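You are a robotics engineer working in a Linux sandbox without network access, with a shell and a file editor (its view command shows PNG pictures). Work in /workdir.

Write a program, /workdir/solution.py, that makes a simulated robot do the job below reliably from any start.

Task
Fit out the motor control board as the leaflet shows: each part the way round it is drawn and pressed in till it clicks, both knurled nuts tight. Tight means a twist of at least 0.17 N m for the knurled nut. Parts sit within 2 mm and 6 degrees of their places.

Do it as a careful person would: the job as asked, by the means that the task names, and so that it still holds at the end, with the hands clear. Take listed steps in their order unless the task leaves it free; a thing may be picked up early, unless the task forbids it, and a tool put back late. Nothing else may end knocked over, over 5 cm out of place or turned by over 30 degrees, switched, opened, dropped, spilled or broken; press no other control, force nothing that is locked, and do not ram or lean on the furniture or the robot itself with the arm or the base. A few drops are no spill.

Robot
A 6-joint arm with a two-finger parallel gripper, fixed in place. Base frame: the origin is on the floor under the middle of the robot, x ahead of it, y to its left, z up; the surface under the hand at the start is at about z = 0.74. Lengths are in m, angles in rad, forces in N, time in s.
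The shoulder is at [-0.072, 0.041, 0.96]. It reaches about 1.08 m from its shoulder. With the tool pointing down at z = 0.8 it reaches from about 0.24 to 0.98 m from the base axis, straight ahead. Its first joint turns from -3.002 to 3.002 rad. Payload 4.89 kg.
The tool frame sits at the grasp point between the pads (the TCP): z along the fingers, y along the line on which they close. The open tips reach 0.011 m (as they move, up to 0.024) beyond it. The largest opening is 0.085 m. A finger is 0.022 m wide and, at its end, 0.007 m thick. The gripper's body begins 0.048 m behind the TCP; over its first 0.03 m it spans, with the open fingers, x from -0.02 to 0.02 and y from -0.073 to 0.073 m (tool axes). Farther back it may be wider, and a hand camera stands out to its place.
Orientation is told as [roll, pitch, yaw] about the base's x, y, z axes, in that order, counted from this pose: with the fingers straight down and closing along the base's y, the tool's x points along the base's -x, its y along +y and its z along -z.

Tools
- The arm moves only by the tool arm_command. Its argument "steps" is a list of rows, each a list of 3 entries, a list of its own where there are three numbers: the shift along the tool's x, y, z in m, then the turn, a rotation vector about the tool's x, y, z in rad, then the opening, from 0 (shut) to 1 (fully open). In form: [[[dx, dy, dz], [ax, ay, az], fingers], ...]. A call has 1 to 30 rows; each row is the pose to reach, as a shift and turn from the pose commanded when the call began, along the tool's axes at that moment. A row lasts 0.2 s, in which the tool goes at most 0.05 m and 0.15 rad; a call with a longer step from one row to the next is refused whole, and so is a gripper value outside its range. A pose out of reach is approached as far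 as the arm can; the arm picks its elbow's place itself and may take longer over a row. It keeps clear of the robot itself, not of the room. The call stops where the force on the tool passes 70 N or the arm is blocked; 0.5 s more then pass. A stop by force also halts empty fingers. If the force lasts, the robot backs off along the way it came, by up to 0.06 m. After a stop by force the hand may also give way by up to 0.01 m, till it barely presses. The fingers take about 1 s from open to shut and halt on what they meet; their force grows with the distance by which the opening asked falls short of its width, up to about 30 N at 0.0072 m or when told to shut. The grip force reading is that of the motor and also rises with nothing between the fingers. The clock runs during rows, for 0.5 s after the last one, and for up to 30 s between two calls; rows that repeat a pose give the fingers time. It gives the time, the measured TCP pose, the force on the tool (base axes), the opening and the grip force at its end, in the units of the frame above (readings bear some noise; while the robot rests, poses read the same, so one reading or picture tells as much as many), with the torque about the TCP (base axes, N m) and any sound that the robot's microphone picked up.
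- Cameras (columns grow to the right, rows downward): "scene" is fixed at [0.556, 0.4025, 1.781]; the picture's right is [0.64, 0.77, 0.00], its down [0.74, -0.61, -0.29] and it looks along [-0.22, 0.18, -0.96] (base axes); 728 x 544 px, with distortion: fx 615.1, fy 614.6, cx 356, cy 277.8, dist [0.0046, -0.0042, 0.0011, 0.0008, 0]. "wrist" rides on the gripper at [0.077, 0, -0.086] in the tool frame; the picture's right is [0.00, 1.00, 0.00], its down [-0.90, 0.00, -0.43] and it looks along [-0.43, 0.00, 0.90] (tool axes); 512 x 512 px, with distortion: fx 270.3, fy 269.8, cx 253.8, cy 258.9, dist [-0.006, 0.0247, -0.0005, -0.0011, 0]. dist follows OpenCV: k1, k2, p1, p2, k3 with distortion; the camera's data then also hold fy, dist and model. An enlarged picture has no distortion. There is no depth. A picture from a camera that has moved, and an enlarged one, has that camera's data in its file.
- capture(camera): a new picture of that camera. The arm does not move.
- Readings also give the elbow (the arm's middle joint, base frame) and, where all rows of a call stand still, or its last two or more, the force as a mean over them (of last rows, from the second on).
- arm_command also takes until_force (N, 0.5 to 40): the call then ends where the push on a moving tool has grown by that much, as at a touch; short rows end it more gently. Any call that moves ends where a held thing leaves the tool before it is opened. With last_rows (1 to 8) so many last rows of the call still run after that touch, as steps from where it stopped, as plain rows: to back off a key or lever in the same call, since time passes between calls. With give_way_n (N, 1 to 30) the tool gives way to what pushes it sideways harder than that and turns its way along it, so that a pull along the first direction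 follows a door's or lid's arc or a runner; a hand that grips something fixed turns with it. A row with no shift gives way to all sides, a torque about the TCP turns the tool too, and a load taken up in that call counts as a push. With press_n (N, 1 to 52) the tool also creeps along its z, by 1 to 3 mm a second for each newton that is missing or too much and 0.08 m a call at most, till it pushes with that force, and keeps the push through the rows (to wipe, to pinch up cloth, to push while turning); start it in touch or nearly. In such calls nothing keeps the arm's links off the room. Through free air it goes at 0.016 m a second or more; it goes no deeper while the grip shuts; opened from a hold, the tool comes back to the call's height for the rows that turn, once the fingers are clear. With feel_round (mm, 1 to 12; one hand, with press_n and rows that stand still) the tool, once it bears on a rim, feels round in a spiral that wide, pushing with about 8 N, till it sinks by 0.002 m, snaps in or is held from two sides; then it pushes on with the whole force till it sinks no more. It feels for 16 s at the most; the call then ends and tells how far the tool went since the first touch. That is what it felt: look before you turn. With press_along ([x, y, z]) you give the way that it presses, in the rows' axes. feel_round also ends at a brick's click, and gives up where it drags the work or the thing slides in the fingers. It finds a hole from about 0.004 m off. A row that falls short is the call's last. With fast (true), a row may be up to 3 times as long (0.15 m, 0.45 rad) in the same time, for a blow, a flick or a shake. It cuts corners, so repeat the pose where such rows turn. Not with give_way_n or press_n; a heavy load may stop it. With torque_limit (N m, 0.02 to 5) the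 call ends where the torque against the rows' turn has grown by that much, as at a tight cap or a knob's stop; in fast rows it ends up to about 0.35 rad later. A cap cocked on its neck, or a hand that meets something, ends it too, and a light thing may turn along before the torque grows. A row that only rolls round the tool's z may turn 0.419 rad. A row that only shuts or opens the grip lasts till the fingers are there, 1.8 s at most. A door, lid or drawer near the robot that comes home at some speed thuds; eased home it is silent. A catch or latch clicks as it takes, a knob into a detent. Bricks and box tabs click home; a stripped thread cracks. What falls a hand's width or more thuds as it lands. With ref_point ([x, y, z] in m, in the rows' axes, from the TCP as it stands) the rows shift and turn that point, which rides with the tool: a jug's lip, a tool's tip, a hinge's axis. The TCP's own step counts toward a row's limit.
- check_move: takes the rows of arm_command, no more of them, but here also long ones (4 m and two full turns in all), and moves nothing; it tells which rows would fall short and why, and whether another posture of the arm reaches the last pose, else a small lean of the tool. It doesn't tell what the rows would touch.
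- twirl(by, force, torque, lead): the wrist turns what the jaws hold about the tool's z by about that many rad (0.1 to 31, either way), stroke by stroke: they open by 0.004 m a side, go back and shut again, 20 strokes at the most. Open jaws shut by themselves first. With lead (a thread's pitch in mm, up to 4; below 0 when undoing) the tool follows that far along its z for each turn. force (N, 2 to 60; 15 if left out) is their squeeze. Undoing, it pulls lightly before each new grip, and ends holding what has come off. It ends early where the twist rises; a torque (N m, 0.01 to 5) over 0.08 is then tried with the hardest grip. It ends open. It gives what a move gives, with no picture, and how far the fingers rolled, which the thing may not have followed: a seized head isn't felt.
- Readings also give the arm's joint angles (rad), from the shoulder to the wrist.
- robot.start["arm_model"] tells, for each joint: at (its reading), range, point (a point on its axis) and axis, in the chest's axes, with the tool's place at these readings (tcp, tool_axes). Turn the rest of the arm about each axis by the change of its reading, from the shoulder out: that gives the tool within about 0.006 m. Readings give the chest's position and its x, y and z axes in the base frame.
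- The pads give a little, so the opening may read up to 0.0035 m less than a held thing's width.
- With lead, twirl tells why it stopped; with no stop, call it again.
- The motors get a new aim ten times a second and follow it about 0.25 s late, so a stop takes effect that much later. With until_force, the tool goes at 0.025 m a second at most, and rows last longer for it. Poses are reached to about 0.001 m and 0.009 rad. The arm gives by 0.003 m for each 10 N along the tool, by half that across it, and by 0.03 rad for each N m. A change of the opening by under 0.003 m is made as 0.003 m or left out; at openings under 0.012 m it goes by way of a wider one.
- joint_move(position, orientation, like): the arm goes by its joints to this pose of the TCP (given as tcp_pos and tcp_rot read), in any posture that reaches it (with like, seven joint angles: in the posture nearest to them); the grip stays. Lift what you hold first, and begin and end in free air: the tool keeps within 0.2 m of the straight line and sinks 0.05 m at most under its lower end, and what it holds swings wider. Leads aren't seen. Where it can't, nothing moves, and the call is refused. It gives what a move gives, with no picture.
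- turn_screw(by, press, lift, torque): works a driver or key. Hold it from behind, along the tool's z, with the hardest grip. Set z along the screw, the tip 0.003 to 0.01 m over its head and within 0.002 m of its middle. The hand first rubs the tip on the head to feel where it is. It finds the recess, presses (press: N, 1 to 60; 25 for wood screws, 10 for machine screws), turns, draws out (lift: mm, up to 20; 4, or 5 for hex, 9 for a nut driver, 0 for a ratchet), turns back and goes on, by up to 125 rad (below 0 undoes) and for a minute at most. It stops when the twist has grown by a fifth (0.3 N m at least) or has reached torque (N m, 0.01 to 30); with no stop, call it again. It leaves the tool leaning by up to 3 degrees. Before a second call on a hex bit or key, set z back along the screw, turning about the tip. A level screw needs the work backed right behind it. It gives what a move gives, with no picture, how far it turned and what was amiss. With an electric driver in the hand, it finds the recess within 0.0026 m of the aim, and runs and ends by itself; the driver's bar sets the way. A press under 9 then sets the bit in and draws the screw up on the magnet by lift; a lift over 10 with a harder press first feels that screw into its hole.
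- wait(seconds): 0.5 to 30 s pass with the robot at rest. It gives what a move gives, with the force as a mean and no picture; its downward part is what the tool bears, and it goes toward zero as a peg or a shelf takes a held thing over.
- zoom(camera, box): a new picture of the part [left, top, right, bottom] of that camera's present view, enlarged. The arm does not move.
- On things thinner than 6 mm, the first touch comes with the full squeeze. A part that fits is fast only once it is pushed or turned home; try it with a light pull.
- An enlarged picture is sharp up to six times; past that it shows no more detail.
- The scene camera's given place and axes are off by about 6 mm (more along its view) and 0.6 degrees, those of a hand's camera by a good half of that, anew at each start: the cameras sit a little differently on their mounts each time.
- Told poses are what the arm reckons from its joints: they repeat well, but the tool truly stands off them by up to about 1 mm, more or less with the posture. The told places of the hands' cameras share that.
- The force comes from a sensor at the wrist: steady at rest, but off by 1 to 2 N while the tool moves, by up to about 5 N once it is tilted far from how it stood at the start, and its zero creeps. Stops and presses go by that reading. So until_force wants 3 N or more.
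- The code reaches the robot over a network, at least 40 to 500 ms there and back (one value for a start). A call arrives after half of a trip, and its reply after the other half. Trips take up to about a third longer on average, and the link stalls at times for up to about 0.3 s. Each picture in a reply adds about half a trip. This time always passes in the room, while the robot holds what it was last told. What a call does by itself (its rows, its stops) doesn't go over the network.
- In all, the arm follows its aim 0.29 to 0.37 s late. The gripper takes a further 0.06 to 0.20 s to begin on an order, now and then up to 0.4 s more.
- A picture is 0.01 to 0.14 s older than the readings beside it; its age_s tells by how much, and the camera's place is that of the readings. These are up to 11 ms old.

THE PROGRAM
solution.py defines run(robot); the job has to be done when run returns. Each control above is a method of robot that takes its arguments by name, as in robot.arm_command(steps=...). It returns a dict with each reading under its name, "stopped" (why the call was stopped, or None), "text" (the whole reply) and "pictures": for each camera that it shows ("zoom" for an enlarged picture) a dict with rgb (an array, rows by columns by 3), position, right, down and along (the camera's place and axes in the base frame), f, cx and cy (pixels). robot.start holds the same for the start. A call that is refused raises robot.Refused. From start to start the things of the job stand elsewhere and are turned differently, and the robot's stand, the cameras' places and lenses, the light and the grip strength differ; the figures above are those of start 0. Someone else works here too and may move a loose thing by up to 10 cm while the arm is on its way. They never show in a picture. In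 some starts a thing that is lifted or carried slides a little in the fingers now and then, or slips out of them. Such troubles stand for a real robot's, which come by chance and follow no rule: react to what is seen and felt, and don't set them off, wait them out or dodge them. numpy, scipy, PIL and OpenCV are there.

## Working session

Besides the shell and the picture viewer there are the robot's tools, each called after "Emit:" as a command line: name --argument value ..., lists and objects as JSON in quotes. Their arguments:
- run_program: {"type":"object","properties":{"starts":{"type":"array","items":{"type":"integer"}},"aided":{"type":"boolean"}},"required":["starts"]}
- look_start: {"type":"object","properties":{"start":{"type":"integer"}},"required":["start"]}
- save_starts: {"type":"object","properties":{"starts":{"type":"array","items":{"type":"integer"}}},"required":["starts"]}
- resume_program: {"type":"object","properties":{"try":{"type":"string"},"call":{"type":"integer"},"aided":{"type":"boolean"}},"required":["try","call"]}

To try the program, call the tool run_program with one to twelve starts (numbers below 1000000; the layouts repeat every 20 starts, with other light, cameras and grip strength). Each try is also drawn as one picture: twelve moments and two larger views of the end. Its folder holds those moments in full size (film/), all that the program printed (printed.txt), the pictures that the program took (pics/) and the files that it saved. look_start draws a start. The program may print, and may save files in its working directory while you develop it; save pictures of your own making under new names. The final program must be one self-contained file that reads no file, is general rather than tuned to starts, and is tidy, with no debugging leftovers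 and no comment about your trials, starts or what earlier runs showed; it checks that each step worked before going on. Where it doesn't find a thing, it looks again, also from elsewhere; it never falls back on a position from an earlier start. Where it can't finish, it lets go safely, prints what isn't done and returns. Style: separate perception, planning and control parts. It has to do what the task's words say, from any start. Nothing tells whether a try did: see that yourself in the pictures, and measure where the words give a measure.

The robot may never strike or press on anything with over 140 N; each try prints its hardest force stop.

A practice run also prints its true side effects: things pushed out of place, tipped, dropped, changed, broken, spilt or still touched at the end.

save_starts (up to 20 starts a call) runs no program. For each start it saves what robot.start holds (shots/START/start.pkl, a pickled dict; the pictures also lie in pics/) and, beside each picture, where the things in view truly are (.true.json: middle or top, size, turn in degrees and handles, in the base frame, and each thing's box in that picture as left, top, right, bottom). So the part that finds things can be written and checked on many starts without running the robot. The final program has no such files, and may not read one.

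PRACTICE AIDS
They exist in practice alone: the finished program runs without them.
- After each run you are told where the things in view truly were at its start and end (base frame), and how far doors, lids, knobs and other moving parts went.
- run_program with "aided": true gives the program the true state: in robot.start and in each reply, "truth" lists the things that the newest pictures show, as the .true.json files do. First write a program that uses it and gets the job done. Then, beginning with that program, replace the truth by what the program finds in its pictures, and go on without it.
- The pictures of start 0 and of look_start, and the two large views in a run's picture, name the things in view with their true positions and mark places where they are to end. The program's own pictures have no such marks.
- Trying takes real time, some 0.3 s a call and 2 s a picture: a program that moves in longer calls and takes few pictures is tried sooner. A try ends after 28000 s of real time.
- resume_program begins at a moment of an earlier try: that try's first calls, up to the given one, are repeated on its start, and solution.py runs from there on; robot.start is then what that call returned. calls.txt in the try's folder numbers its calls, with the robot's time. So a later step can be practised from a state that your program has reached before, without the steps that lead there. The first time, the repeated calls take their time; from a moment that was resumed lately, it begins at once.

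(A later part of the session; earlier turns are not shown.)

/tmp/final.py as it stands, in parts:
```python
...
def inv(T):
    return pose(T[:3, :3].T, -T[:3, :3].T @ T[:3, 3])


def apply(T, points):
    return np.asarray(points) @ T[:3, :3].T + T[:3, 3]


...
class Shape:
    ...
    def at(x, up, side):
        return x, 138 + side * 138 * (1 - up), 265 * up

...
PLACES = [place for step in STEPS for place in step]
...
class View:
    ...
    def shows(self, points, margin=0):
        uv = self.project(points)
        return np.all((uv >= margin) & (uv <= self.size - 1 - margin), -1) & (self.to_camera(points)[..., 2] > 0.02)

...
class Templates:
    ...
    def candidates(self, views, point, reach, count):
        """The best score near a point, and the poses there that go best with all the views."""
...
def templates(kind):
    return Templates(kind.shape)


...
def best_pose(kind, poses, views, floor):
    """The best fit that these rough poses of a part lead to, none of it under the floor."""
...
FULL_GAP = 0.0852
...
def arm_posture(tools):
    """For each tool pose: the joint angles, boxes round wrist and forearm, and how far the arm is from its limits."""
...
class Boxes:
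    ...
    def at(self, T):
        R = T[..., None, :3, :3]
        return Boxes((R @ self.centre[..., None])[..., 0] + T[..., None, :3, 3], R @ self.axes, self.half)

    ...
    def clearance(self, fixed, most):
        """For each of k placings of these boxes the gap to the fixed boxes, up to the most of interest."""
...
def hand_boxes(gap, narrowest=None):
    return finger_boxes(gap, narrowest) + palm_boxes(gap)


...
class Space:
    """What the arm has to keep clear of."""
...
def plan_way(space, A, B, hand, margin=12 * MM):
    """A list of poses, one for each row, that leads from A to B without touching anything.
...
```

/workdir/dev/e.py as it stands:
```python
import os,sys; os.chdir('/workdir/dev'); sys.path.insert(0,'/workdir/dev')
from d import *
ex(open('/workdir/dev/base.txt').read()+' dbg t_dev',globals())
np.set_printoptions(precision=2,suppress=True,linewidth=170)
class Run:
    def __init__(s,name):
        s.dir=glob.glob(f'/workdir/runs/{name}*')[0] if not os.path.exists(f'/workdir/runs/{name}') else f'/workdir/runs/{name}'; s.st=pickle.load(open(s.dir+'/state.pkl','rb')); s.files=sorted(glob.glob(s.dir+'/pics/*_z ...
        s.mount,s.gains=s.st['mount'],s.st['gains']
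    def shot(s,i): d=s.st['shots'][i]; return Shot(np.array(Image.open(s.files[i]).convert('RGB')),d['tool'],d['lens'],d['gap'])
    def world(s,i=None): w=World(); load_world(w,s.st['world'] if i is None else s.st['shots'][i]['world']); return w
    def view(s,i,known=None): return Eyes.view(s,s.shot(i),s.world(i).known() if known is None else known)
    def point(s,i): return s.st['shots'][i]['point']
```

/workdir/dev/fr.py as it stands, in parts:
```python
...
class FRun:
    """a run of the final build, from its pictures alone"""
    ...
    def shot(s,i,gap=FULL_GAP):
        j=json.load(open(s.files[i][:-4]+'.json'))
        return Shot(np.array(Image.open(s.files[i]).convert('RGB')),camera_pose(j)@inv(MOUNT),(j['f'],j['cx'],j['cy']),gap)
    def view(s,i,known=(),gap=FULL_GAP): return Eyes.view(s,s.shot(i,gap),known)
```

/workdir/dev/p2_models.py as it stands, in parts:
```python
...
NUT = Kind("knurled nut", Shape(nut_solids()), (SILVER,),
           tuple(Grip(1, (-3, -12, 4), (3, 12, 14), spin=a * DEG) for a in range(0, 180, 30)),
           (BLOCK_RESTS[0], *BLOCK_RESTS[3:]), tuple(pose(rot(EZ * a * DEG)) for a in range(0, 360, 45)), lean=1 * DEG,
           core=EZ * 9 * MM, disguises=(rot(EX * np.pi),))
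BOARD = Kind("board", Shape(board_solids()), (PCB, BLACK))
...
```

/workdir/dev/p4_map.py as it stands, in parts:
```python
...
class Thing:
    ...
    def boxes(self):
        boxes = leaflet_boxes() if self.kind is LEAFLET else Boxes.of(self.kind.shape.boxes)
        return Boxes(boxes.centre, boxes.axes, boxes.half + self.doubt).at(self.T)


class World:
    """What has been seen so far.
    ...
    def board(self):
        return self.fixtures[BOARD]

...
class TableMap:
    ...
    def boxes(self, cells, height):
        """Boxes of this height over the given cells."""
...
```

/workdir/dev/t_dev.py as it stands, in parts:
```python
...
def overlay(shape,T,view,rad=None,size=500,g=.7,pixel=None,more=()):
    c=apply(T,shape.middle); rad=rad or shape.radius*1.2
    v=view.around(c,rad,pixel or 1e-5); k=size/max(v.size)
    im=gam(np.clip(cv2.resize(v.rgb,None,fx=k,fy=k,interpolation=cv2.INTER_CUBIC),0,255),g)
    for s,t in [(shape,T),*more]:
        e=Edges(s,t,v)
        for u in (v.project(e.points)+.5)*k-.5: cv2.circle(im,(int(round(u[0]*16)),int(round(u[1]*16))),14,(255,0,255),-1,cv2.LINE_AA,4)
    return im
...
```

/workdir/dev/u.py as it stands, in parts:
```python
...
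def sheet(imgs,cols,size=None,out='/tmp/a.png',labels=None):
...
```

View /tmp/a.png

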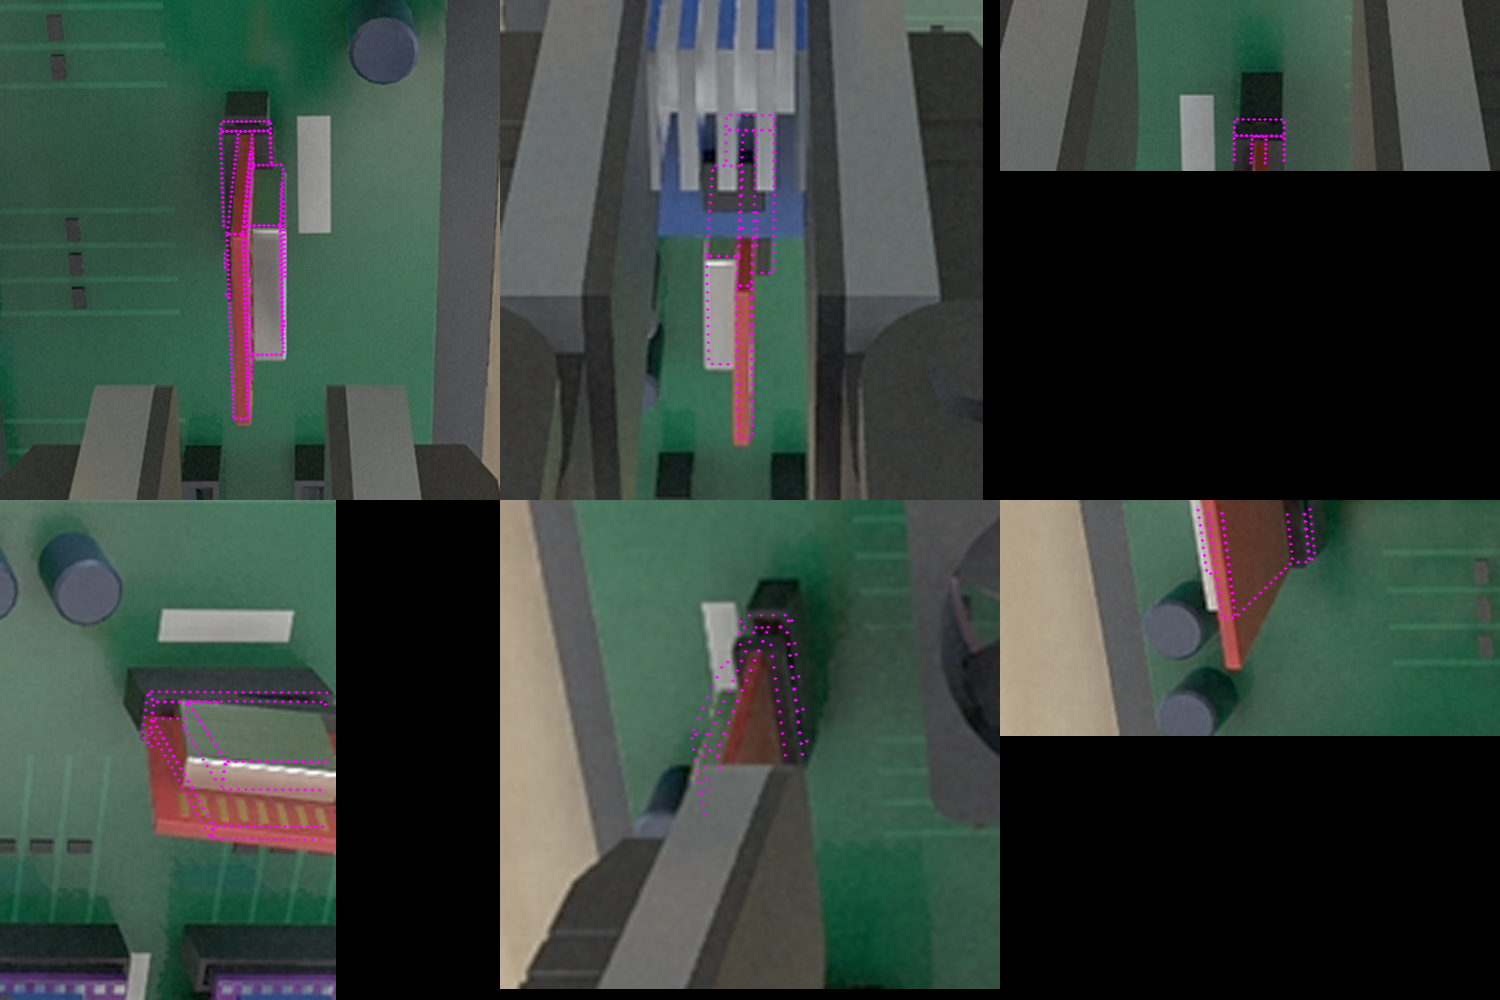

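```bash
cd /workdir/dev; cat > /tmp/s.py <<'E'
exec(open('/workdir/dev/fr.py').read())
r=FRun('025_start102',.638,.335,-90)
kind,place=PLACES[8]; seat=r.board@place
card=Thing(kind,seat).boxes()
for i in r.ids:
    if not 740<i<1060: continue
    v=r.view(i); s=r.shot(i); L=inv(r.board)@s.tool
    vis=v.shows(apply(seat,kind.shape.corners)).mean()
    hb=hand_boxes(.025).at(s.tool[None]); _,arm,_=arm_posture(s.tool[None])
    print(i,'vis %.1f'%vis,'tcp',L[:3,3]*1e3,'z',L[:3,2],'x',L[:3,0],'gap to card %.1f'%(hb.clearance(card,.1)[0]*1e3))
E
OMP_NUM_THREADS=1 python3 /tmp/s.py; sed -n '715,800p' ../runs/025_start102/calls.txt | tr '\n' ';'
```

```text
742 vis 0.0 tcp [  -1.6  -155.28   91.81] z [-0. -0. -1.] x [ 0.5  -0.87  0.  ] gap to card 73.3
744 vis 0.0 tcp [  -1.35 -156.21   46.81] z [-0. -0. -1.] x [ 0.5  -0.87  0.  ] gap to card 67.9
749 vis 0.0 tcp [  -1.98 -156.59   77.21] z [ 0.01  0.   -1.  ] x [ 0.5  -0.87  0.  ] gap to card 68.2
751 vis 1.0 tcp [-52.06 -37.86 108.84] z [-0.01 -0.01 -1.  ] x [-1.   -0.    0.01] gap to card 38.4
754 vis 1.0 tcp [-51.28 -37.86  61.97] z [-0.   -0.01 -1.  ] x [-1. -0.  0.] gap to card 33.4
772 vis 0.5 tcp [-50.38 -38.25  95.56] z [ 0.   -0.01 -1.  ] x [-1. -0. -0.] gap to card 36.4
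775 vis 0.0 tcp [203.49  84.77  88.91] z [ 0.34  0.65 -0.68] x [0.33 0.6  0.73] gap to card 100.0
777 vis 0.0 tcp [204.31  84.74  44.21] z [ 0.34  0.65 -0.68] x [0.33 0.6  0.73] gap to card 96.8
783 vis 0.0 tcp [205.1   85.35  72.96] z [ 0.34  0.65 -0.68] x [0.33 0.6  0.73] gap to card 100.0
785 vis 0.0 tcp [ 78.55 -29.21  98.04] z [-0.    0.64 -0.77] x [ 0.   -0.77 -0.64] gap to card 33.2
788 vis 0.0 tcp [ 79.51 -29.15  53.2 ] z [ 0.01  0.64 -0.77] x [-0.   -0.77 -0.64] gap to card 16.0
810 vis 0.0 tcp [ 78.95 -28.24  86.18] z [-0.    0.64 -0.77] x [-0.   -0.77 -0.64] gap to card 33.5
812 vis 0.0 tcp [132.11  15.    90.41] z [ 0.03 -0.02 -1.  ] x [ 0.79 -0.61  0.04] gap to card 72.0
814 vis 0.0 tcp [131.97  14.97  45.53] z [ 0.03 -0.01 -1.  ] x [ 0.8  -0.61  0.03] gap to card 57.1
818 vis 0.0 tcp [132.93  14.92  75.74] z [ 0.03 -0.02 -1.  ] x [ 0.79 -0.61  0.03] gap to card 58.6
823 vis 0.2 tcp [ 57.55  10.18 167.71] z [-0. -0. -1.] x [ 0.92 -0.4  -0.  ] gap to card 91.4
825 vis 0.0 tcp [124.21  30.41 114.85] z [-0.24  0.1  -0.97] x [ 0.89 -0.38 -0.26] gap to card 83.7
827 vis 0.0 tcp [ 64.88  69.48 114.51] z [-0.14 -0.22 -0.97] x [ 0.53  0.81 -0.26] gap to card 95.8
829 vis 0.0 tcp [ 17.28 -53.21  73.91] z [ 0.07  0.3  -0.95] x [0.22 0.93 0.31] gap to card -0.4
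832 vis 0.0 tcp [123.61  59.11  80.76] z [-0.69 -0.   -0.72] x [-0.72  0.    0.69] gap to card 80.4
834 vis 0.0 tcp [125.01  60.03  36.09] z [-0.69 -0.02 -0.72] x [-0.72 -0.04  0.69] gap to card 85.9
851 vis 0.0 tcp [   8.46 -153.94  102.29] z [-0.22 -0.14 -0.97] x [ 0.82  0.52 -0.26] gap to card 73.0
853 vis 0.0 tcp [ -88.49 -182.8    79.73] z [-0. -0. -1.] x [-0.04  1.   -0.  ] gap to card 100.0
855 vis 0.0 tcp [ -59.07 -190.74  102.62] z [-0.17  0.19 -0.97] x [ 0.65 -0.72 -0.26] gap to card 100.0
857 vis 0.0 tcp [  -8.27 -147.55   81.11] z [ 0.37 -0.62 -0.69] x [ 0.35 -0.59  0.73] gap to card 51.7
859 vis 0.0 tcp [  -8.22 -147.8    35.05] z [ 0.37 -0.62 -0.69] x [ 0.35 -0.6   0.72] gap to card 14.6
865 vis 0.0 tcp [  -8.11 -148.71   65.17] z [ 0.37 -0.62 -0.69] x [ 0.34 -0.6   0.72] gap to card 38.9
867 vis 0.0 tcp [280.7  -77.42  93.05] z [ 0.01  0.64 -0.77] x [ 0.01 -0.77 -0.64] gap to card 100.0
870 vis 0.0 tcp [280.81 -78.48  50.17] z [ 0.01  0.64 -0.77] x [ 0.   -0.77 -0.64] gap to card 100.0
887 vis 0.0 tcp [280.27 -78.54  81.75] z [ 0.01  0.63 -0.77] x [ 0.   -0.77 -0.63] gap to card 100.0
889 vis 0.0 tcp [282.56 -57.24 101.59] z [ 0.  0. -1.] x [-1.  0. -0.] gap to card 100.0
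891 vis 0.0 tcp [283.88 -57.92  59.18] z [ 0.  0. -1.] x [-1.   -0.01 -0.  ] gap to card 100.0
895 vis 0.0 tcp [282.85 -58.13  88.71] z [-0.01  0.01 -1.  ] x [-1.   -0.02  0.01] gap to card 100.0
897 vis 0.0 tcp [ 79.96  18.57 110.62] z [ 0.01  0.03 -1.  ] x [-1.   -0.   -0.01] gap to card 54.8
900 vis 0.0 tcp [82.84 20.07 64.82] z [ 0.01  0.02 -1.  ] x [-1.   -0.   -0.01] gap to card 50.0
920 vis 0.0 tcp [81.72 19.6  96.34] z [ 0.01  0.02 -1.  ] x [-1.   -0.01 -0.01] gap to card 55.2
922 vis 0.0 tcp [139.76  90.77  90.88] z [ 0.01 -0.03 -1.  ] x [ 0.33 -0.94  0.03] gap to card 95.4
924 vis 0.0 tcp [139.1   90.88  45.41] z [ 0.01 -0.03 -1.  ] x [ 0.33 -0.94  0.03] gap to card 94.1
928 vis 0.0 tcp [139.13  89.68  75.85] z [ 0.   -0.02 -1.  ] x [ 0.32 -0.95  0.02] gap to card 91.0
930 vis 0.0 tcp [   2.61 -159.78   68.27] z [ 0.02  0.   -1.  ] x [0.87 0.49 0.02] gap to card 55.4
942 vis 0.0 tcp [ -10.93 -165.85   82.4 ] z [ 0.46  0.27 -0.85] x [-0.73 -0.42 -0.53] gap to card 92.6
944 vis 0.0 tcp [  -9.81 -165.56   38.82] z [ 0.44  0.26 -0.86] x [-0.74 -0.44 -0.52] gap to card 72.1
951 vis 0.0 tcp [  -9.24 -165.12   66.7 ] z [ 0.45  0.27 -0.85] x [-0.74 -0.43 -0.53] gap to card 87.0
953 vis 0.0 tcp [279.41 -33.3   89.07] z [ 0.   -0.82 -0.57] x [-0.01 -0.57  0.82] gap to card 100.0
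956 vis 0.0 tcp [280.83 -35.77  44.81] z [ 0.01 -0.82 -0.57] x [-0.01 -0.57  0.82] gap to card 100.0
967 vis 0.0 tcp [281.01 -35.78  79.38] z [ 0.   -0.81 -0.58] x [-0.01 -0.58  0.81] gap to card 100.0
969 vis 0.0 tcp [278.82 -56.7  101.86] z [ 0. -0. -1.] x [-1.  0. -0.] gap to card 100.0
971 vis 0.0 tcp [279.29 -57.84  58.68] z [ 0. -0. -1.] x [-1. -0. -0.] gap to card 100.0
975 vis 0.0 tcp [280.   -58.24  89.53] z [-0.02 -0.01 -1.  ] x [-1.   -0.    0.02] gap to card 100.0
977 vis 0.6 tcp [ 81.51  47.16 108.14] z [ 0.01  0.04 -1.  ] x [1.   0.06 0.01] gap to card 63.1
980 vis 0.0 tcp [82.65 45.92 65.05] z [-0.    0.05 -1.  ] x [ 1.    0.06 -0.  ] gap to card 53.8
983 vis 0.0 tcp [81.9  45.66 65.  ] z [-0.01  0.06 -1.  ] x [ 1.    0.04 -0.  ] gap to card 54.2
1004 vis 0.0 tcp [81.9  45.43 97.01] z [-0.01  0.07 -1.  ] x [ 1.    0.04 -0.  ] gap to card 61.4
1006 vis 0.0 tcp [ 119.24 -165.44   88.5 ] z [ 0.07  0.64 -0.76] x [-0.09 -0.76 -0.65] gap to card 97.1
1008 vis 0.0 tcp [ 120.28 -165.97   42.62] z [ 0.07  0.66 -0.75] x [-0.08 -0.75 -0.66] gap to card 97.5
1012 vis 0.0 tcp [ 120.17 -165.61   73.99] z [ 0.07  0.65 -0.76] x [-0.08 -0.76 -0.65] gap to card 97.4
1014 vis 0.0 tcp [  17.25 -149.59   74.57] z [-0.66 -0.39 -0.64] x [-0.56 -0.32  0.77] gap to card 44.7
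1023 vis 0.0 tcp [  -0.71 -156.52   97.49] z [-0. -0. -1.] x [ 0.5  -0.87  0.  ] gap to card 79.0
1025 vis 0.0 tcp [   0.   -158.63   51.73] z [-0. -0. -1.] x [ 0.5  -0.86  0.  ] gap to card 70.3
1029 vis 0.0 tcp [   0.8  -158.74   82.32] z [-0.  0. -1.] x [ 0.5  -0.86 -0.  ] gap to card 72.4
1031 vis 0.8 tcp [ 74.04 -37.45 112.43] z [ 0.    0.01 -1.  ] x [ 0.01 -1.   -0.01] gap to card 49.6
1034 vis 0.2 tcp [ 74.17 -38.07  67.61] z [ 0.01  0.   -1.  ] x [ 0.01 -1.   -0.  ] gap to card 25.7
1055 vis 0.0 tcp [ 74.92 -37.94 100.4 ] z [ 0.    0.01 -1.  ] x [-0.   -1.   -0.01] gap to card 29.9
1057 vis 0.0 tcp [310.   140.21  92.97] z [-0.05 -0.11 -0.99] x [-0.26 -0.96  0.11] gap to card 100.0
1059 vis 0.0 tcp [310.15 139.79  48.88] z [-0.05 -0.11 -0.99] x [-0.26 -0.96  0.11] gap to card 100.0
715 1378.1 s arm_command;716 1378.2 s zoom;717 1385.6 s arm_command;718 1388.6 s arm_command;719 1388.6 s zoom;720 1392.8 s arm_command;721 1392.9 s zoom;722 1395.2 s arm_command;723 1396.9 s arm_command;724 1398.4 s arm_command;725 1400.1 s arm_command;726 1402.9 s arm_command;727 1403.0 s zoom;728 1408.6 s arm_command;729 1408.7 s zoom;730 1410.4 s arm_command;731 1412.1 s arm_command;732 1412.2 s zoom;733 1413.7 s arm_command;734 1415.0 s arm_command;735 1416.2 s arm_command;736 1417.7 s arm_command;737 1419.3 s arm_command;738 1420.7 s arm_command;739 1422.0 s arm_command;740 1423.4 s arm_command;741 1424.7 s arm_command;742 1426.1 s arm_command;743 1427.4 s arm_command;744 1428.8 s arm_command;745 1430.1 s arm_command;746 1431.5 s arm_command;747 1432.8 s arm_command;748 1434.2 s arm_command;749 1435.6 s arm_command;750 1436.9 s arm_command;751 1438.5 s arm_command;752 1440.6 s arm_command;753 1440.7 s zoom;754 1446.9 s arm_command;755 1447.0 s zoom;756 1451.0 s arm_command;757 1451.1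 s zoom;758 1453.5 s arm_command;759 1455.3 s arm_command;760 1458.1 s arm_command;761 1458.1 s zoom;762 1459.7 s arm_command;763 1461.4 s arm_command;764 1463.8 s arm_command;765 1465.4 s arm_command;766 1465.4 s zoom;767 1467.1 s arm_command;768 1467.1 s zoom;769 1470.9 s arm_command;770 1471.0 s zoom;771 1473.6 s arm_command;772 1473.7 s zoom;773 1484.6 s arm_command;774 1487.6 s arm_command;775 1487.7 s zoom;776 1491.7 s arm_command;777 1491.8 s zoom;778 1494.0 s arm_command;779 1495.5 s arm_command;780 1497.0 s arm_command;781 1499.0 s arm_command;782 1501.7 s arm_command;783 1508.5 s arm_command;784 1511.7 s arm_command;785 1515.2 s arm_command;786 1516.6 s arm_command;787 1518.2 s arm_command;788 1519.5 s arm_command;789 1520.8 s arm_command;790 1522.4 s arm_command;791 1524.5 s arm_command;792 1527.3 s arm_command;793 1527.4 s zoom;794 1530.6 s arm_command;795 1530.6 s zoom;796 1535.8 s arm_command;797 1535.9 s zoom;798 1540.2 s arm_command;799 1540.3 s zoom;800 1544.3 s arm_command;
```

```bash
cd /workdir/dev; cat > /tmp/s.py <<'E'
exec(open('/workdir/dev/fr.py').read())
r=FRun('025_start102',.638,.335,-90)
kind,place=PLACES[8]; seat=r.board@place
card=Thing(kind,seat).boxes()
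w=World(); w.table=r.board[2,3]; w.fixtures[BOARD]=Thing(BOARD,r.board); w.seated={n:PLACES[n][1] for n in range(11)}
A,B=r.shot(829).tool,r.shot(832).tool
way=plan_way(Space(w),A,B,hand_boxes(FULL_GAP))
for g in (FULL_GAP,.05,.04,.03):
    print(g,[round(x*1e3) for x in hand_boxes(g).at(np.array(way)).clearance(card,.1)][:14])
r=FRun('025_start104',.749,.274,4)
print(r.board[:3,3])
p=np.array([.877,.07,.761])
ims=[]
for ids in ((1244,1246,1248),(1252,1254,1256),(1295,1297,1299)):
    views=[r.view(i) for i in ids]
    sc,poses=templates(NUT).candidates(views,p,.9*NUT.shape.radius,12)
    f=best_pose(NUT,poses,views,.74)
    print(ids,'edges %.2f colour %.2f shown %.2f'%(f.edges,f.colour,f.shown),apply(f.T,NUT.shape.middle)*1e3,f.T[:3,2],[np.round(T[:3,2],1) for T in poses[:4]])
    ims+=[overlay(NUT.shape,f.T,v,size=380) for v in views]
sheet(ims,3)
E
OMP_NUM_THREADS=1 python3 /tmp/s.py; cat p3_fit.py p3_colour.py; grep -n -i -A14 "def nut" p2_models.py; grep -n "NUT" p2_models.py p6_grasp.py
```

```text
0.0852 [21, 20, 19, 20, 28, 34, 38, 37, 32, 27, 24, 20, 17, 15]
0.05 [2, 2, 3, 9, 15, 20, 22, 19, 17, 16, 15, 15, 14, 12]
0.04 [0, 0, 1, 6, 11, 16, 17, 16, 15, 15, 15, 15, 14, 13]
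0.03 [-1, -1, -1, 3, 8, 12, 14, 14, 14, 14, 15, 15, 14, 17]
[0.75 0.27 0.74]
(1244, 1246, 1248) edges 0.38 colour 2.04 shown 1.31 [872.05  70.22 756.69] [0.4  0.22 0.89] [array([ 0., -0.,  1.]), array([-0.2, -0. ,  1. ]), array([-0. , -0.2,  1. ]), array([ 0.3, -0.2,  1. ])]
(1252, 1254, 1256) edges 0.43 colour 2.20 shown 1.29 [877.57  71.19 755.23] [0.12 0.26 0.96] [array([0.1, 0.2, 1. ]), array([0.1, 0.1, 1. ]), array([0. , 0.2, 1. ]), array([0.1, 0.2, 1. ])]
(1295, 1297, 1299) edges 0.42 colour 1.88 shown 1.42 [874.9   71.58 755.35] [-0.14 -0.05  0.99] [array([ 0.2, -0.2,  0.9]), array([ 0.5, -0.2,  0.8]), array([ 0.5, -0.2,  0.8]), array([ 0.1, -0. ,  1. ])]

class View:
    """A picture without distortion and the pose of the camera that took it.

    hand and known list (shape, pose) of the robot's hand and of the things that are expected in it.
    """

    def __init__(self, rgb, camera, f, cx, cy, hand=(), known=()):
        self.rgb, self.camera = rgb, camera
        self.f, self.centre = f, np.array([cx, cy], float)
        self.eye = camera[:3, 3]
        self.size = np.array(rgb.shape[1::-1])
        self.hand, self.known = list(hand), list(known)
        self._crops = {}

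    def amid(self, known):
        return View(self.rgb, self.camera, self.f, *self.centre, self.hand, known)

    def to_camera(self, points):
        return (np.asarray(points) - self.eye) @ self.camera[:3, :3]

    def project(self, points):
        c = self.to_camera(points)
        return c[..., :2] / np.maximum(c[..., 2:], 1e-3) * self.f + self.centre

    def ray(self, pixels):
        xy = (np.asarray(pixels, float) - self.centre) / self.f
        return unit(np.concatenate([xy, np.ones_like(xy[..., :1])], -1) @ self.camera[:3, :3].T)

    def on_plane(self, pixels, z):
        ray = self.ray(pixels)
        return self.eye + ray * (z - self.eye[2]) / ray[..., 2:]

    def shows(self, points, margin=0):
        uv = self.project(points)
        return np.all((uv >= margin) & (uv <= self.size - 1 - margin), -1) & (self.to_camera(points)[..., 2] > 0.02)

    def sample(self, uv):
        uv = np.asarray(uv, np.float32)
        return cv2.remap(self.rgb, uv[..., 0], uv[..., 1], cv2.INTER_LINEAR, borderMode=cv2.BORDER_REPLICATE)

    def around(self, point, radius, pixel):
        """The part round a point, with pixels no finer than the given length there."""
        for (centre, size, fineness), crop in self._crops.items():
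            if fineness == pixel and np.linalg.norm(point - centre) + radius <= size:
                return crop
        radius += 3 * MM
        scale = self.f / max(self.to_camera(point)[2], 0.02)
        middle = self.project(point)
        reach = radius * scale * np.sqrt(1 + np.minimum(((middle - self.centre) / self.f) ** 2, 2))
        low = np.clip(np.floor(middle - reach), 0, self.size - 8).astype(int)
        high = np.clip(np.ceil(middle + reach), low + 8, self.size).astype(int)
        rgb = self.rgb[low[1]:high[1], low[0]:high[0]]
        k = min(1.0, max(1 / (pixel * scale), 4 / min(rgb.shape[:2])))
        if k < 1:
            rgb = cv2.resize(rgb, None, fx=k, fy=k, interpolation=cv2.INTER_AREA)
        crop = View(rgb, self.camera, self.f * k, *((self.centre - low + 0.5) * k - 0.5), self.hand, self.known)
        self._crops[tuple(point), radius, pixel] = crop
        return crop

    @cached_property
    def backdrop(self):
        """The inverse depth and the material that are expected at each pixel; the hand counts as -1."""
        depth = np.zeros(self.rgb.shape[:2], np.float32)
        material = np.full(depth.shape, WOOD)
        for n, (shape, T) in enumerate(self.known + self.hand):
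            ids = render(shape, T, self, depth)
            material[ids >= 0] = shape.material[ids[ids >= 0]] if n < len(self.known) else -1
        return np.where(material < 0, depth, depth / (1 + 2 * MM * depth)), material

    @cached_property
    def cells(self):
        return colour_cell(self.rgb)

    @cached_property
    def background(self):
        """How likely each pixel's colour is if nothing but the backdrop is there."""
        depth, material = self.backdrop
        likely = 0.25 * ANY_COLOUR[self.cells]
        blur = np.clip(0.7 * MM * self.f * np.median(depth), 1.0, 4.0)
        for m in np.unique(material):
            near = cv2.GaussianBlur((material == m).astype(np.float32), (0, 0), blur)
            likely += 0.75 * np.minimum(3 * near, 1) * LIKELIHOOD[self.cells, m if m >= 0 else BLACK]
        return likely

    def evidence(self, material, where=...):
        """The log odds for a material against the backdrop, at all pixels or at some."""
        return np.log(0.1 + 0.9 * LIKELIHOOD[self.cells[where], material] / self.background[where]).clip(None, 3)


def render(shape, T, view, depth=None):
    """The number of the face seen at each pixel, or -1; the inverse depths are brought up to date."""
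    if depth is None:
        depth = view.backdrop[0].copy()
    ids = np.full(depth.shape, -1, np.int16)
    C = inv(view.camera) @ T
    quads = apply(C, shape.quads)
    normal = shape.normal @ C[:3, :3].T
    offset = np.sum(normal * quads[:, 0], 1)
    uv = quads[..., :2] / np.maximum(quads[..., 2:], 1e-3) * view.f + view.centre
    low = np.maximum(np.ceil(uv.min(1) - 0.5), 0).astype(int)
    high = np.minimum(np.floor(uv.max(1) + 1.5), view.size).astype(int)
    drawn = np.flatnonzero((offset < -1e-5) & np.all(high > low, 1) & (quads[..., 2].min(1) > 0.005))
    plane = (normal[drawn] / offset[drawn, None]).astype(np.float32)
    outlines = np.round((uv[drawn] - low[drawn, None]) * 16).astype(np.int32)
    xs = ((np.arange(view.size[0]) - view.centre[0]) / view.f).astype(np.float32)
    ys = ((np.arange(view.size[1]) - view.centre[1]) / view.f).astype(np.float32)[:, None]
    nearest = (1 / quads[drawn, :, 2].min(1)).astype(np.float32)
    for i, (x0, y0), (x1, y1), (a, b, c), outline, limit in zip(
            drawn, low[drawn].tolist(), high[drawn].tolist(), plane, outlines, nearest):
        w = np.minimum(a * xs[x0:x1] + (b * ys[y0:y1] + c), limit)
        inside = cv2.fillConvexPoly(np.zeros(w.shape, np.uint8), outline, 1, 8, 4).view(bool)
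        patch = depth[y0:y1, x0:x1]
        inside &= w > patch
        np.copyto(patch, w, where=inside)
        ids[y0:y1, x0:x1][inside] = i
    return ids


LINE = np.arange(-7.0, 7.5)


class Edges:
    """Points on a posed shape's visible edges, and how edge-like the picture is across each."""

    def __init__(self, shape, T, view, spacing=3.0):
        self.view = view
        self.ids = render(shape, T, view)
        self._place_points(shape, T, spacing)
        if len(self.points):
            self._read_lines()

    def _place_points(self, shape, T, spacing):
        view = self.view
        faces = np.flatnonzero(np.bincount(self.ids.ravel() + 1)[1:])
        quads = apply(T, shape.quads[faces])
        start, step = quads.reshape(-1, 3), (np.roll(quads, -1, 1) - quads).reshape(-1, 3)
        length = np.linalg.norm(view.project(start + step) - view.project(start), axis=1)
        count = np.where(length > 1.5, np.clip(np.round(length / spacing), 1, 60), 0).astype(int)
        edge = np.repeat(np.arange(len(count)), count)
        share = (np.arange(len(edge)) - np.repeat(np.cumsum(count) - count, count) + 0.5) / count[edge]
        face, along = faces[edge // 4], unit(step[edge])
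        points = start[edge] + share[:, None] * step[edge]
        uv = view.project(points)
        across = unit(view.project(points + 1e-4 * along) - uv)[:, ::-1] * [-1, 1]
        own, other = (self._at(self.ids, uv + side * 1.3 * across) for side in (-1, 1))
        alike = (other >= 0) & (shape.material[other] == shape.material[face])
        alike &= np.sum(shape.normal[other] * shape.normal[face], 1) > 0.85
        keep = (own == face) & (other != face) & ~alike & view.shows(points, 3)
        keep &= (other >= 0) | (self._at(view.backdrop[0], uv + 2.5 * across) * view.to_camera(points)[:, 2] < 1.002)

        normal = shape.normal[face] @ T[:3, :3].T
        corner = normal + np.cross(along, normal)
        sight = unit(points - view.eye)
        crease = np.sum((corner - normal) * sight, 1) < -0.1
        outward = np.where(crease[:, None], corner / np.sqrt(2), unit(np.cross(sight, along)))
        points = points + shape.bevel[face, None] * (outward - corner)

        self.points, self.across = points[keep], across[keep]
        self.inner = shape.material[face[keep]]
        self.outer = np.where(other >= 0, shape.material[other], -1)[keep]
        covered = (length[edge] / count[edge] / spacing).clip(0, 1)
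        self.weight = (covered * np.where(crease & (other >= 0), 0.5, 1))[keep]

    def _at(self, image, uv):
        x, y = np.clip(np.round(uv), 0, self.view.size - 1).astype(int).T
        return image[y, x]

    def _read_lines(self):
        self.uv = self.view.project(self.points)
        steps = np.arange(LINE[0] - 2, LINE[-1] + 2.5)
        colours = self.view.sample(self.uv[:, None] + steps[:, None] * self.across[:, None])
        change = np.linalg.norm(colours[:, 3:-1] - colours[:, 1:-3], axis=2)
        change /= colours.mean((1, 2))[:, None] + 40
        fit = 0.15 + material_share(colours[:, :-4], self.inner[:, None])
        beyond = material_share(colours[:, 4:], np.where(self.outer < 0, self.inner, self.outer)[:, None])
        fit *= 0.3 + np.where(self.outer[:, None] < 0, 1 - 0.7 * beyond, beyond)
        peak = ndimage.maximum_filter1d(change, 5, axis=1)
        self.strength = fit * (change / (peak + 1e-6)) ** 3 * peak ** 2 / (peak ** 2 + 0.14 ** 2)

    def pull(self, moved, width):
        """Where each point's edge seems to lie across its line, and how far that can be trusted."""
        w = self.strength * np.exp(-0.5 * ((LINE - moved[:, None]) / width) ** 2)
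        total = w.sum(1)
        return w @ LINE / (total + 1e-9) - moved, self.weight * total / (total + 0.25)

    def slopes(self, pivot):
        """Change of each point's place across its line with a shift and a turn about the pivot."""
        c = self.view.to_camera(self.points)
        toward = np.c_[self.across, -np.sum(self.across * c[:, :2], 1) / c[:, 2]] * (self.view.f / c[:, 2:])
        toward = toward @ self.view.camera[:3, :3].T
        return np.c_[toward, np.cross(self.points - pivot, toward)]

    def support(self):
        """The share of the edges that the picture bears out."""
        if not len(self.points):
            return 0.0
        near = self.strength[:, np.abs(LINE) <= 1].max(1)
        return float(np.sum(self.weight * np.minimum(near / 0.4, 1)) / self.weight.sum())


@dataclass
class Fit:
    T: np.ndarray
    slips: np.ndarray
    information: np.ndarray = None
    score: float = 0.0
    edges: float = 0.0
    colour: float = 0.0
    shown: float = 0.0


def refine(shape, T, views, pixels, prior=None, slack=0.3 * MM, slips=None):
    """Pulls a shape's edges onto those of the views, from coarse pixels to fine ones.

    prior is a pose and the 6 x 6 information on shifts and turns from it. Each view may
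    slip a little (slack), since the arm's told poses are not exact.
    """
    T = T.copy()
    n = 6 + 3 * len(views)
    slips = np.zeros((len(views), 3)) if slips is None else slips.copy()
    damping = np.r_[[1 / (8 * MM) ** 2] * 3, [1 / 0.4 ** 2] * 3, np.zeros(n - 6)]
    H = np.eye(n)
    for pixel in pixels:
        pivot = apply(T, shape.middle)
        lines = []
        for k, view in enumerate(views):
            edges = Edges(shape, shifted(T, slips[k]), view.around(pivot, shape.radius + 9 * pixel, pixel))
            if len(edges.points) > 4:
                J = np.zeros((len(edges.points), n))
                J[:, :6] = edges.slopes(pivot)
                J[:, 6 + 3 * k:9 + 3 * k] = J[:, :3]
                lines.append((edges, J))
        base, pull = np.zeros((n, n)), np.zeros(n)
        base[6:, 6:] = np.eye(n - 6) / slack ** 2
        pull[6:] = -slips.ravel() / slack ** 2
        if prior is not None:
            base[:6, :6] = prior[1]
            pull[:6] = prior[1] @ np.r_[apply(prior[0], shape.middle) - pivot, rotvec(prior[0][:3, :3] @ T[:3, :3].T)]
        x = np.zeros(n)
        for width in (3.0, 3.0, 2.0, 2.0, 1.3, 1.3):
            H, g = base + np.diag(damping), pull - base @ x
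            for edges, J in lines:
                offset, weight = edges.pull(J @ x, width)
                weight = weight * 60 / (60 + weight.sum()) * 2
                H += (J * weight[:, None]).T @ J
                g += J.T @ (weight * offset) * (1 + 0.8 / width ** 2)
            x += np.linalg.solve(H, g)
        turn = rot(x[3:6])
        T = pose(turn @ T[:3, :3], pivot + x[:3] + turn @ (T[:3, 3] - pivot))
        slips += x[6:].reshape(-1, 3)
    return Fit(T, slips, np.linalg.inv(np.linalg.inv(H)[:6, :6]))


def appraise(shape, fit, views, pixel):
    """Fills in how well the views bear out a fit: by its edges, by its colours, and both as a score."""
    rows = []
    for view, slip in zip(views, fit.slips):
        middle = apply(fit.T, shape.middle)
        crop = view.around(middle, shape.radius + 9 * pixel, pixel)
        edges = Edges(shape, shifted(fit.T, slip), crop)
        drawn = edges.ids >= 0
        area = (crop.to_camera(middle)[2] / crop.f) ** 2 / shape.area
        odds = crop.evidence(shape.material[edges.ids[drawn]], drawn).sum()
        rows.append((drawn.sum() * area, odds * area, edges.support() * drawn.sum() * area))
    shown, odds, support = np.mean(rows, 0)
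    fit.shown, fit.colour, fit.edges = shown, odds / (shown + 1e-3), support / (shown + 1e-3)
    fit.score = odds + 4 * fit.edges
    return fit


# ======================================================================================
# Perception: colours, cameras, and fitting the models to pictures.
# ======================================================================================

# How each material looks from shade to glare, once the picture is balanced on the table's wood.
PALETTE = {
    WOOD: ((95, 85, 68), (136, 121, 96), (161, 143, 114), (184, 165, 133)),
    MAT: ((62, 74, 67), (89, 105, 96), (108, 126, 116), (126, 146, 133)),
    WHITE: ((58, 60, 57), (92, 93, 88), (149, 150, 144), (175, 176, 170), (208, 209, 203)),
    BLACK: ((10, 17, 14), (16, 16, 16), (25, 25, 26), (38, 34, 29), (40, 41, 42), (60, 61, 62)),
    GREEN: ((7, 39, 15), (21, 58, 31), (42, 97, 56), (50, 120, 66), (67, 145, 86), (80, 145, 95)),
    ORANGE: ((96, 55, 27), (152, 83, 30), (160, 108, 72), (180, 107, 58), (198, 110, 48)),
    PURPLE: ((48, 33, 55), (59, 31, 73), (93, 46, 117), (99, 66, 117), (109, 62, 132)),
    BLUE: ((7, 21, 46), (33, 53, 76), (20, 50, 95), (35, 80, 141), (52, 112, 185), (71, 139, 212)),
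    NAVY: ((19, 37, 76), (22, 33, 57), (30, 50, 100), (42, 65, 119), (63, 76, 114)),
    RED: ((83, 35, 31), (100, 18, 16), (146, 24, 22), (163, 49, 49), (179, 86, 83)),
    YELLOW: ((99, 86, 27), (162, 137, 11), (189, 174, 91), (193, 165, 43), (200, 185, 57)),
    GOLD: ((30, 32, 14), (55, 50, 18), (80, 56, 22), (110, 88, 35), (147, 120, 55), (210, 185, 110)),
    METAL: ((40, 40, 37), (72, 78, 73), (105, 92, 80), (111, 114, 114), (150, 151, 150), (190, 192, 190),
            (240, 240, 238)),
    PCB: ((8, 42, 24), (14, 65, 39), (38, 93, 63), (48, 89, 65), (68, 100, 79), (100, 122, 105), (173, 184, 169)),
    CLOTH: ((16, 45, 45), (22, 70, 72), (40, 94, 95), (54, 102, 104)),
    PAD: ((28, 28, 27), (62, 62, 57), (86, 88, 88)),
    SKY: ((32, 73, 142), (36, 48, 79), (55, 97, 175), (87, 115, 179), (140, 155, 190)),
    CARD: ((91, 93, 90), (130, 132, 128), (168, 170, 165)),
    SILVER: ((125, 127, 130), (150, 156, 164), (175, 173, 172), (205, 205, 203), (245, 245, 243)),
    MIRROR: ((60, 72, 65), (85, 100, 92), (110, 122, 116), (92, 84, 72), (130, 120, 104), (150, 150, 150)),
}
CHROMA_BINS, LIGHT_BINS = 65, 14


def colour_cell(rgb):
    """The number of a colour's cell in a grid of red to green, blue to green and brightness."""
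    r, g, b = np.moveaxis(np.log(np.maximum(rgb, 0) + 12), -1, 0)
    i, j = (np.clip(np.arcsinh(4 * (c - g)) * 12 + 32.5, 0, CHROMA_BINS - 1).astype(np.int32) for c in (r, b))
    k = np.clip(((r + g + b) / 3 - 2.5) * 4.4, 0, LIGHT_BINS - 1).astype(np.int32)
    return (i * CHROMA_BINS + j) * LIGHT_BINS + k


def colour_table():
    """For each cell and material, how likely the material is to show that colour."""
    chroma = np.sinh((np.arange(CHROMA_BINS) - 32) / 12) / 4
    light = (np.arange(LIGHT_BINS) + 0.5) / 4.4 + 2.5
    red, blue, light = (a.ravel() for a in np.meshgrid(chroma, chroma, light, indexing="ij"))
    table = np.zeros((len(red), len(PALETTE)), np.float32)
    for material, colours in PALETTE.items():
        for r, g, b in np.log(np.array(colours) + 12.0):
            level, saturation = (r + g + b) / 3, np.hypot(r - g, b - g)
            width = 0.015 + 1.5 / np.exp(level) + (0 if material in (WOOD, MAT) else 0.01 + 0.1 * saturation)
            far = ((red - r + g) ** 2 + (blue - b + g) ** 2) / width ** 2 + ((light - level) / 0.25) ** 2
            table[:, material] += (1 + far / 6) ** -4.5 / width ** 2 / len(colours)
    return table + 0.003


LIKELIHOOD = colour_table()
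ANY_COLOUR = LIKELIHOOD[:, :SILVER].mean(1)
SHARE = LIKELIHOOD / (LIKELIHOOD + ANY_COLOUR[:, None])


def material_share(colours, material):
    """From 0 to 1: how well the colours go with the material."""
    return SHARE[colour_cell(colours), material]


def balance(pictures):
    """Channel gains that give the table's wood, the commonest colour in the pictures, its usual look."""
    colours = np.concatenate([cv2.blur(rgb, (3, 3))[::3, ::3].reshape(-1, 3) for rgb in pictures]).astype(float)
    colours = colours[(colours.min(1) > 35) & (colours.max(1) < 250)]
    chroma = np.log(colours[:, ::2] / colours[:, 1:2])
    counts, reds, blues = np.histogram2d(*chroma.T, bins=40, range=((0.0, 0.32), (-0.45, -0.1)))
    i, j = np.unravel_index(ndimage.gaussian_filter(counts, 1.5).argmax(), counts.shape)
    wood = np.median(colours[np.hypot(*(chroma - [reds[i], blues[j]]).T) < 0.04], 0)
    return (np.array([164, 146, 116]) / wood).astype(np.float32)
68:def nut_solids():
69-    solids = [tube(circle(0, 0, d, 24), circle(0, 0, 7.5, 24), *z, MIRROR)
70-              for d, z in ((24.1, (4, 14)), (13.4, (0, 4)))]
71-    return [Solid([(q, m if np.ptp(q[:, 2]) else SILVER, bevel) for q, m, bevel in s.faces], s.bounds) for s in solids]
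72-
73-
74-PCB_TOP, SOCKET_HEIGHT, MAT_TOP, HOLDER_TOP = 14.0, 8.7, 8.0, 16.4
75-SEAT, SHOULDER, POST_TOP = PCB_TOP + SOCKET_HEIGHT, PCB_TOP + 32.2, PCB_TOP + 50
76-WALL = 212.0  # how far behind the front foot of the leaflet the wall is taken to be
77-COLUMNS = (-68, -36, -4, 28)
78-POSTS = ((-90, 6), (50, 6))
79-FUSE_PADS = ((YELLOW, -8), (SKY, 19), (RED, 46))
80-FUSE_HOLDERS, RADIO_HOLDER = ((-79.5, -68), (-22, -68), (35.5, -68)), (55, 67)
81-
82-
p2_models.py:231:NUT = Kind("knurled nut", Shape(nut_solids()), (SILVER,),
p2_models.py:249:    [(NUT, (*post, SHOULDER + 4)) for post in POSTS])]
```

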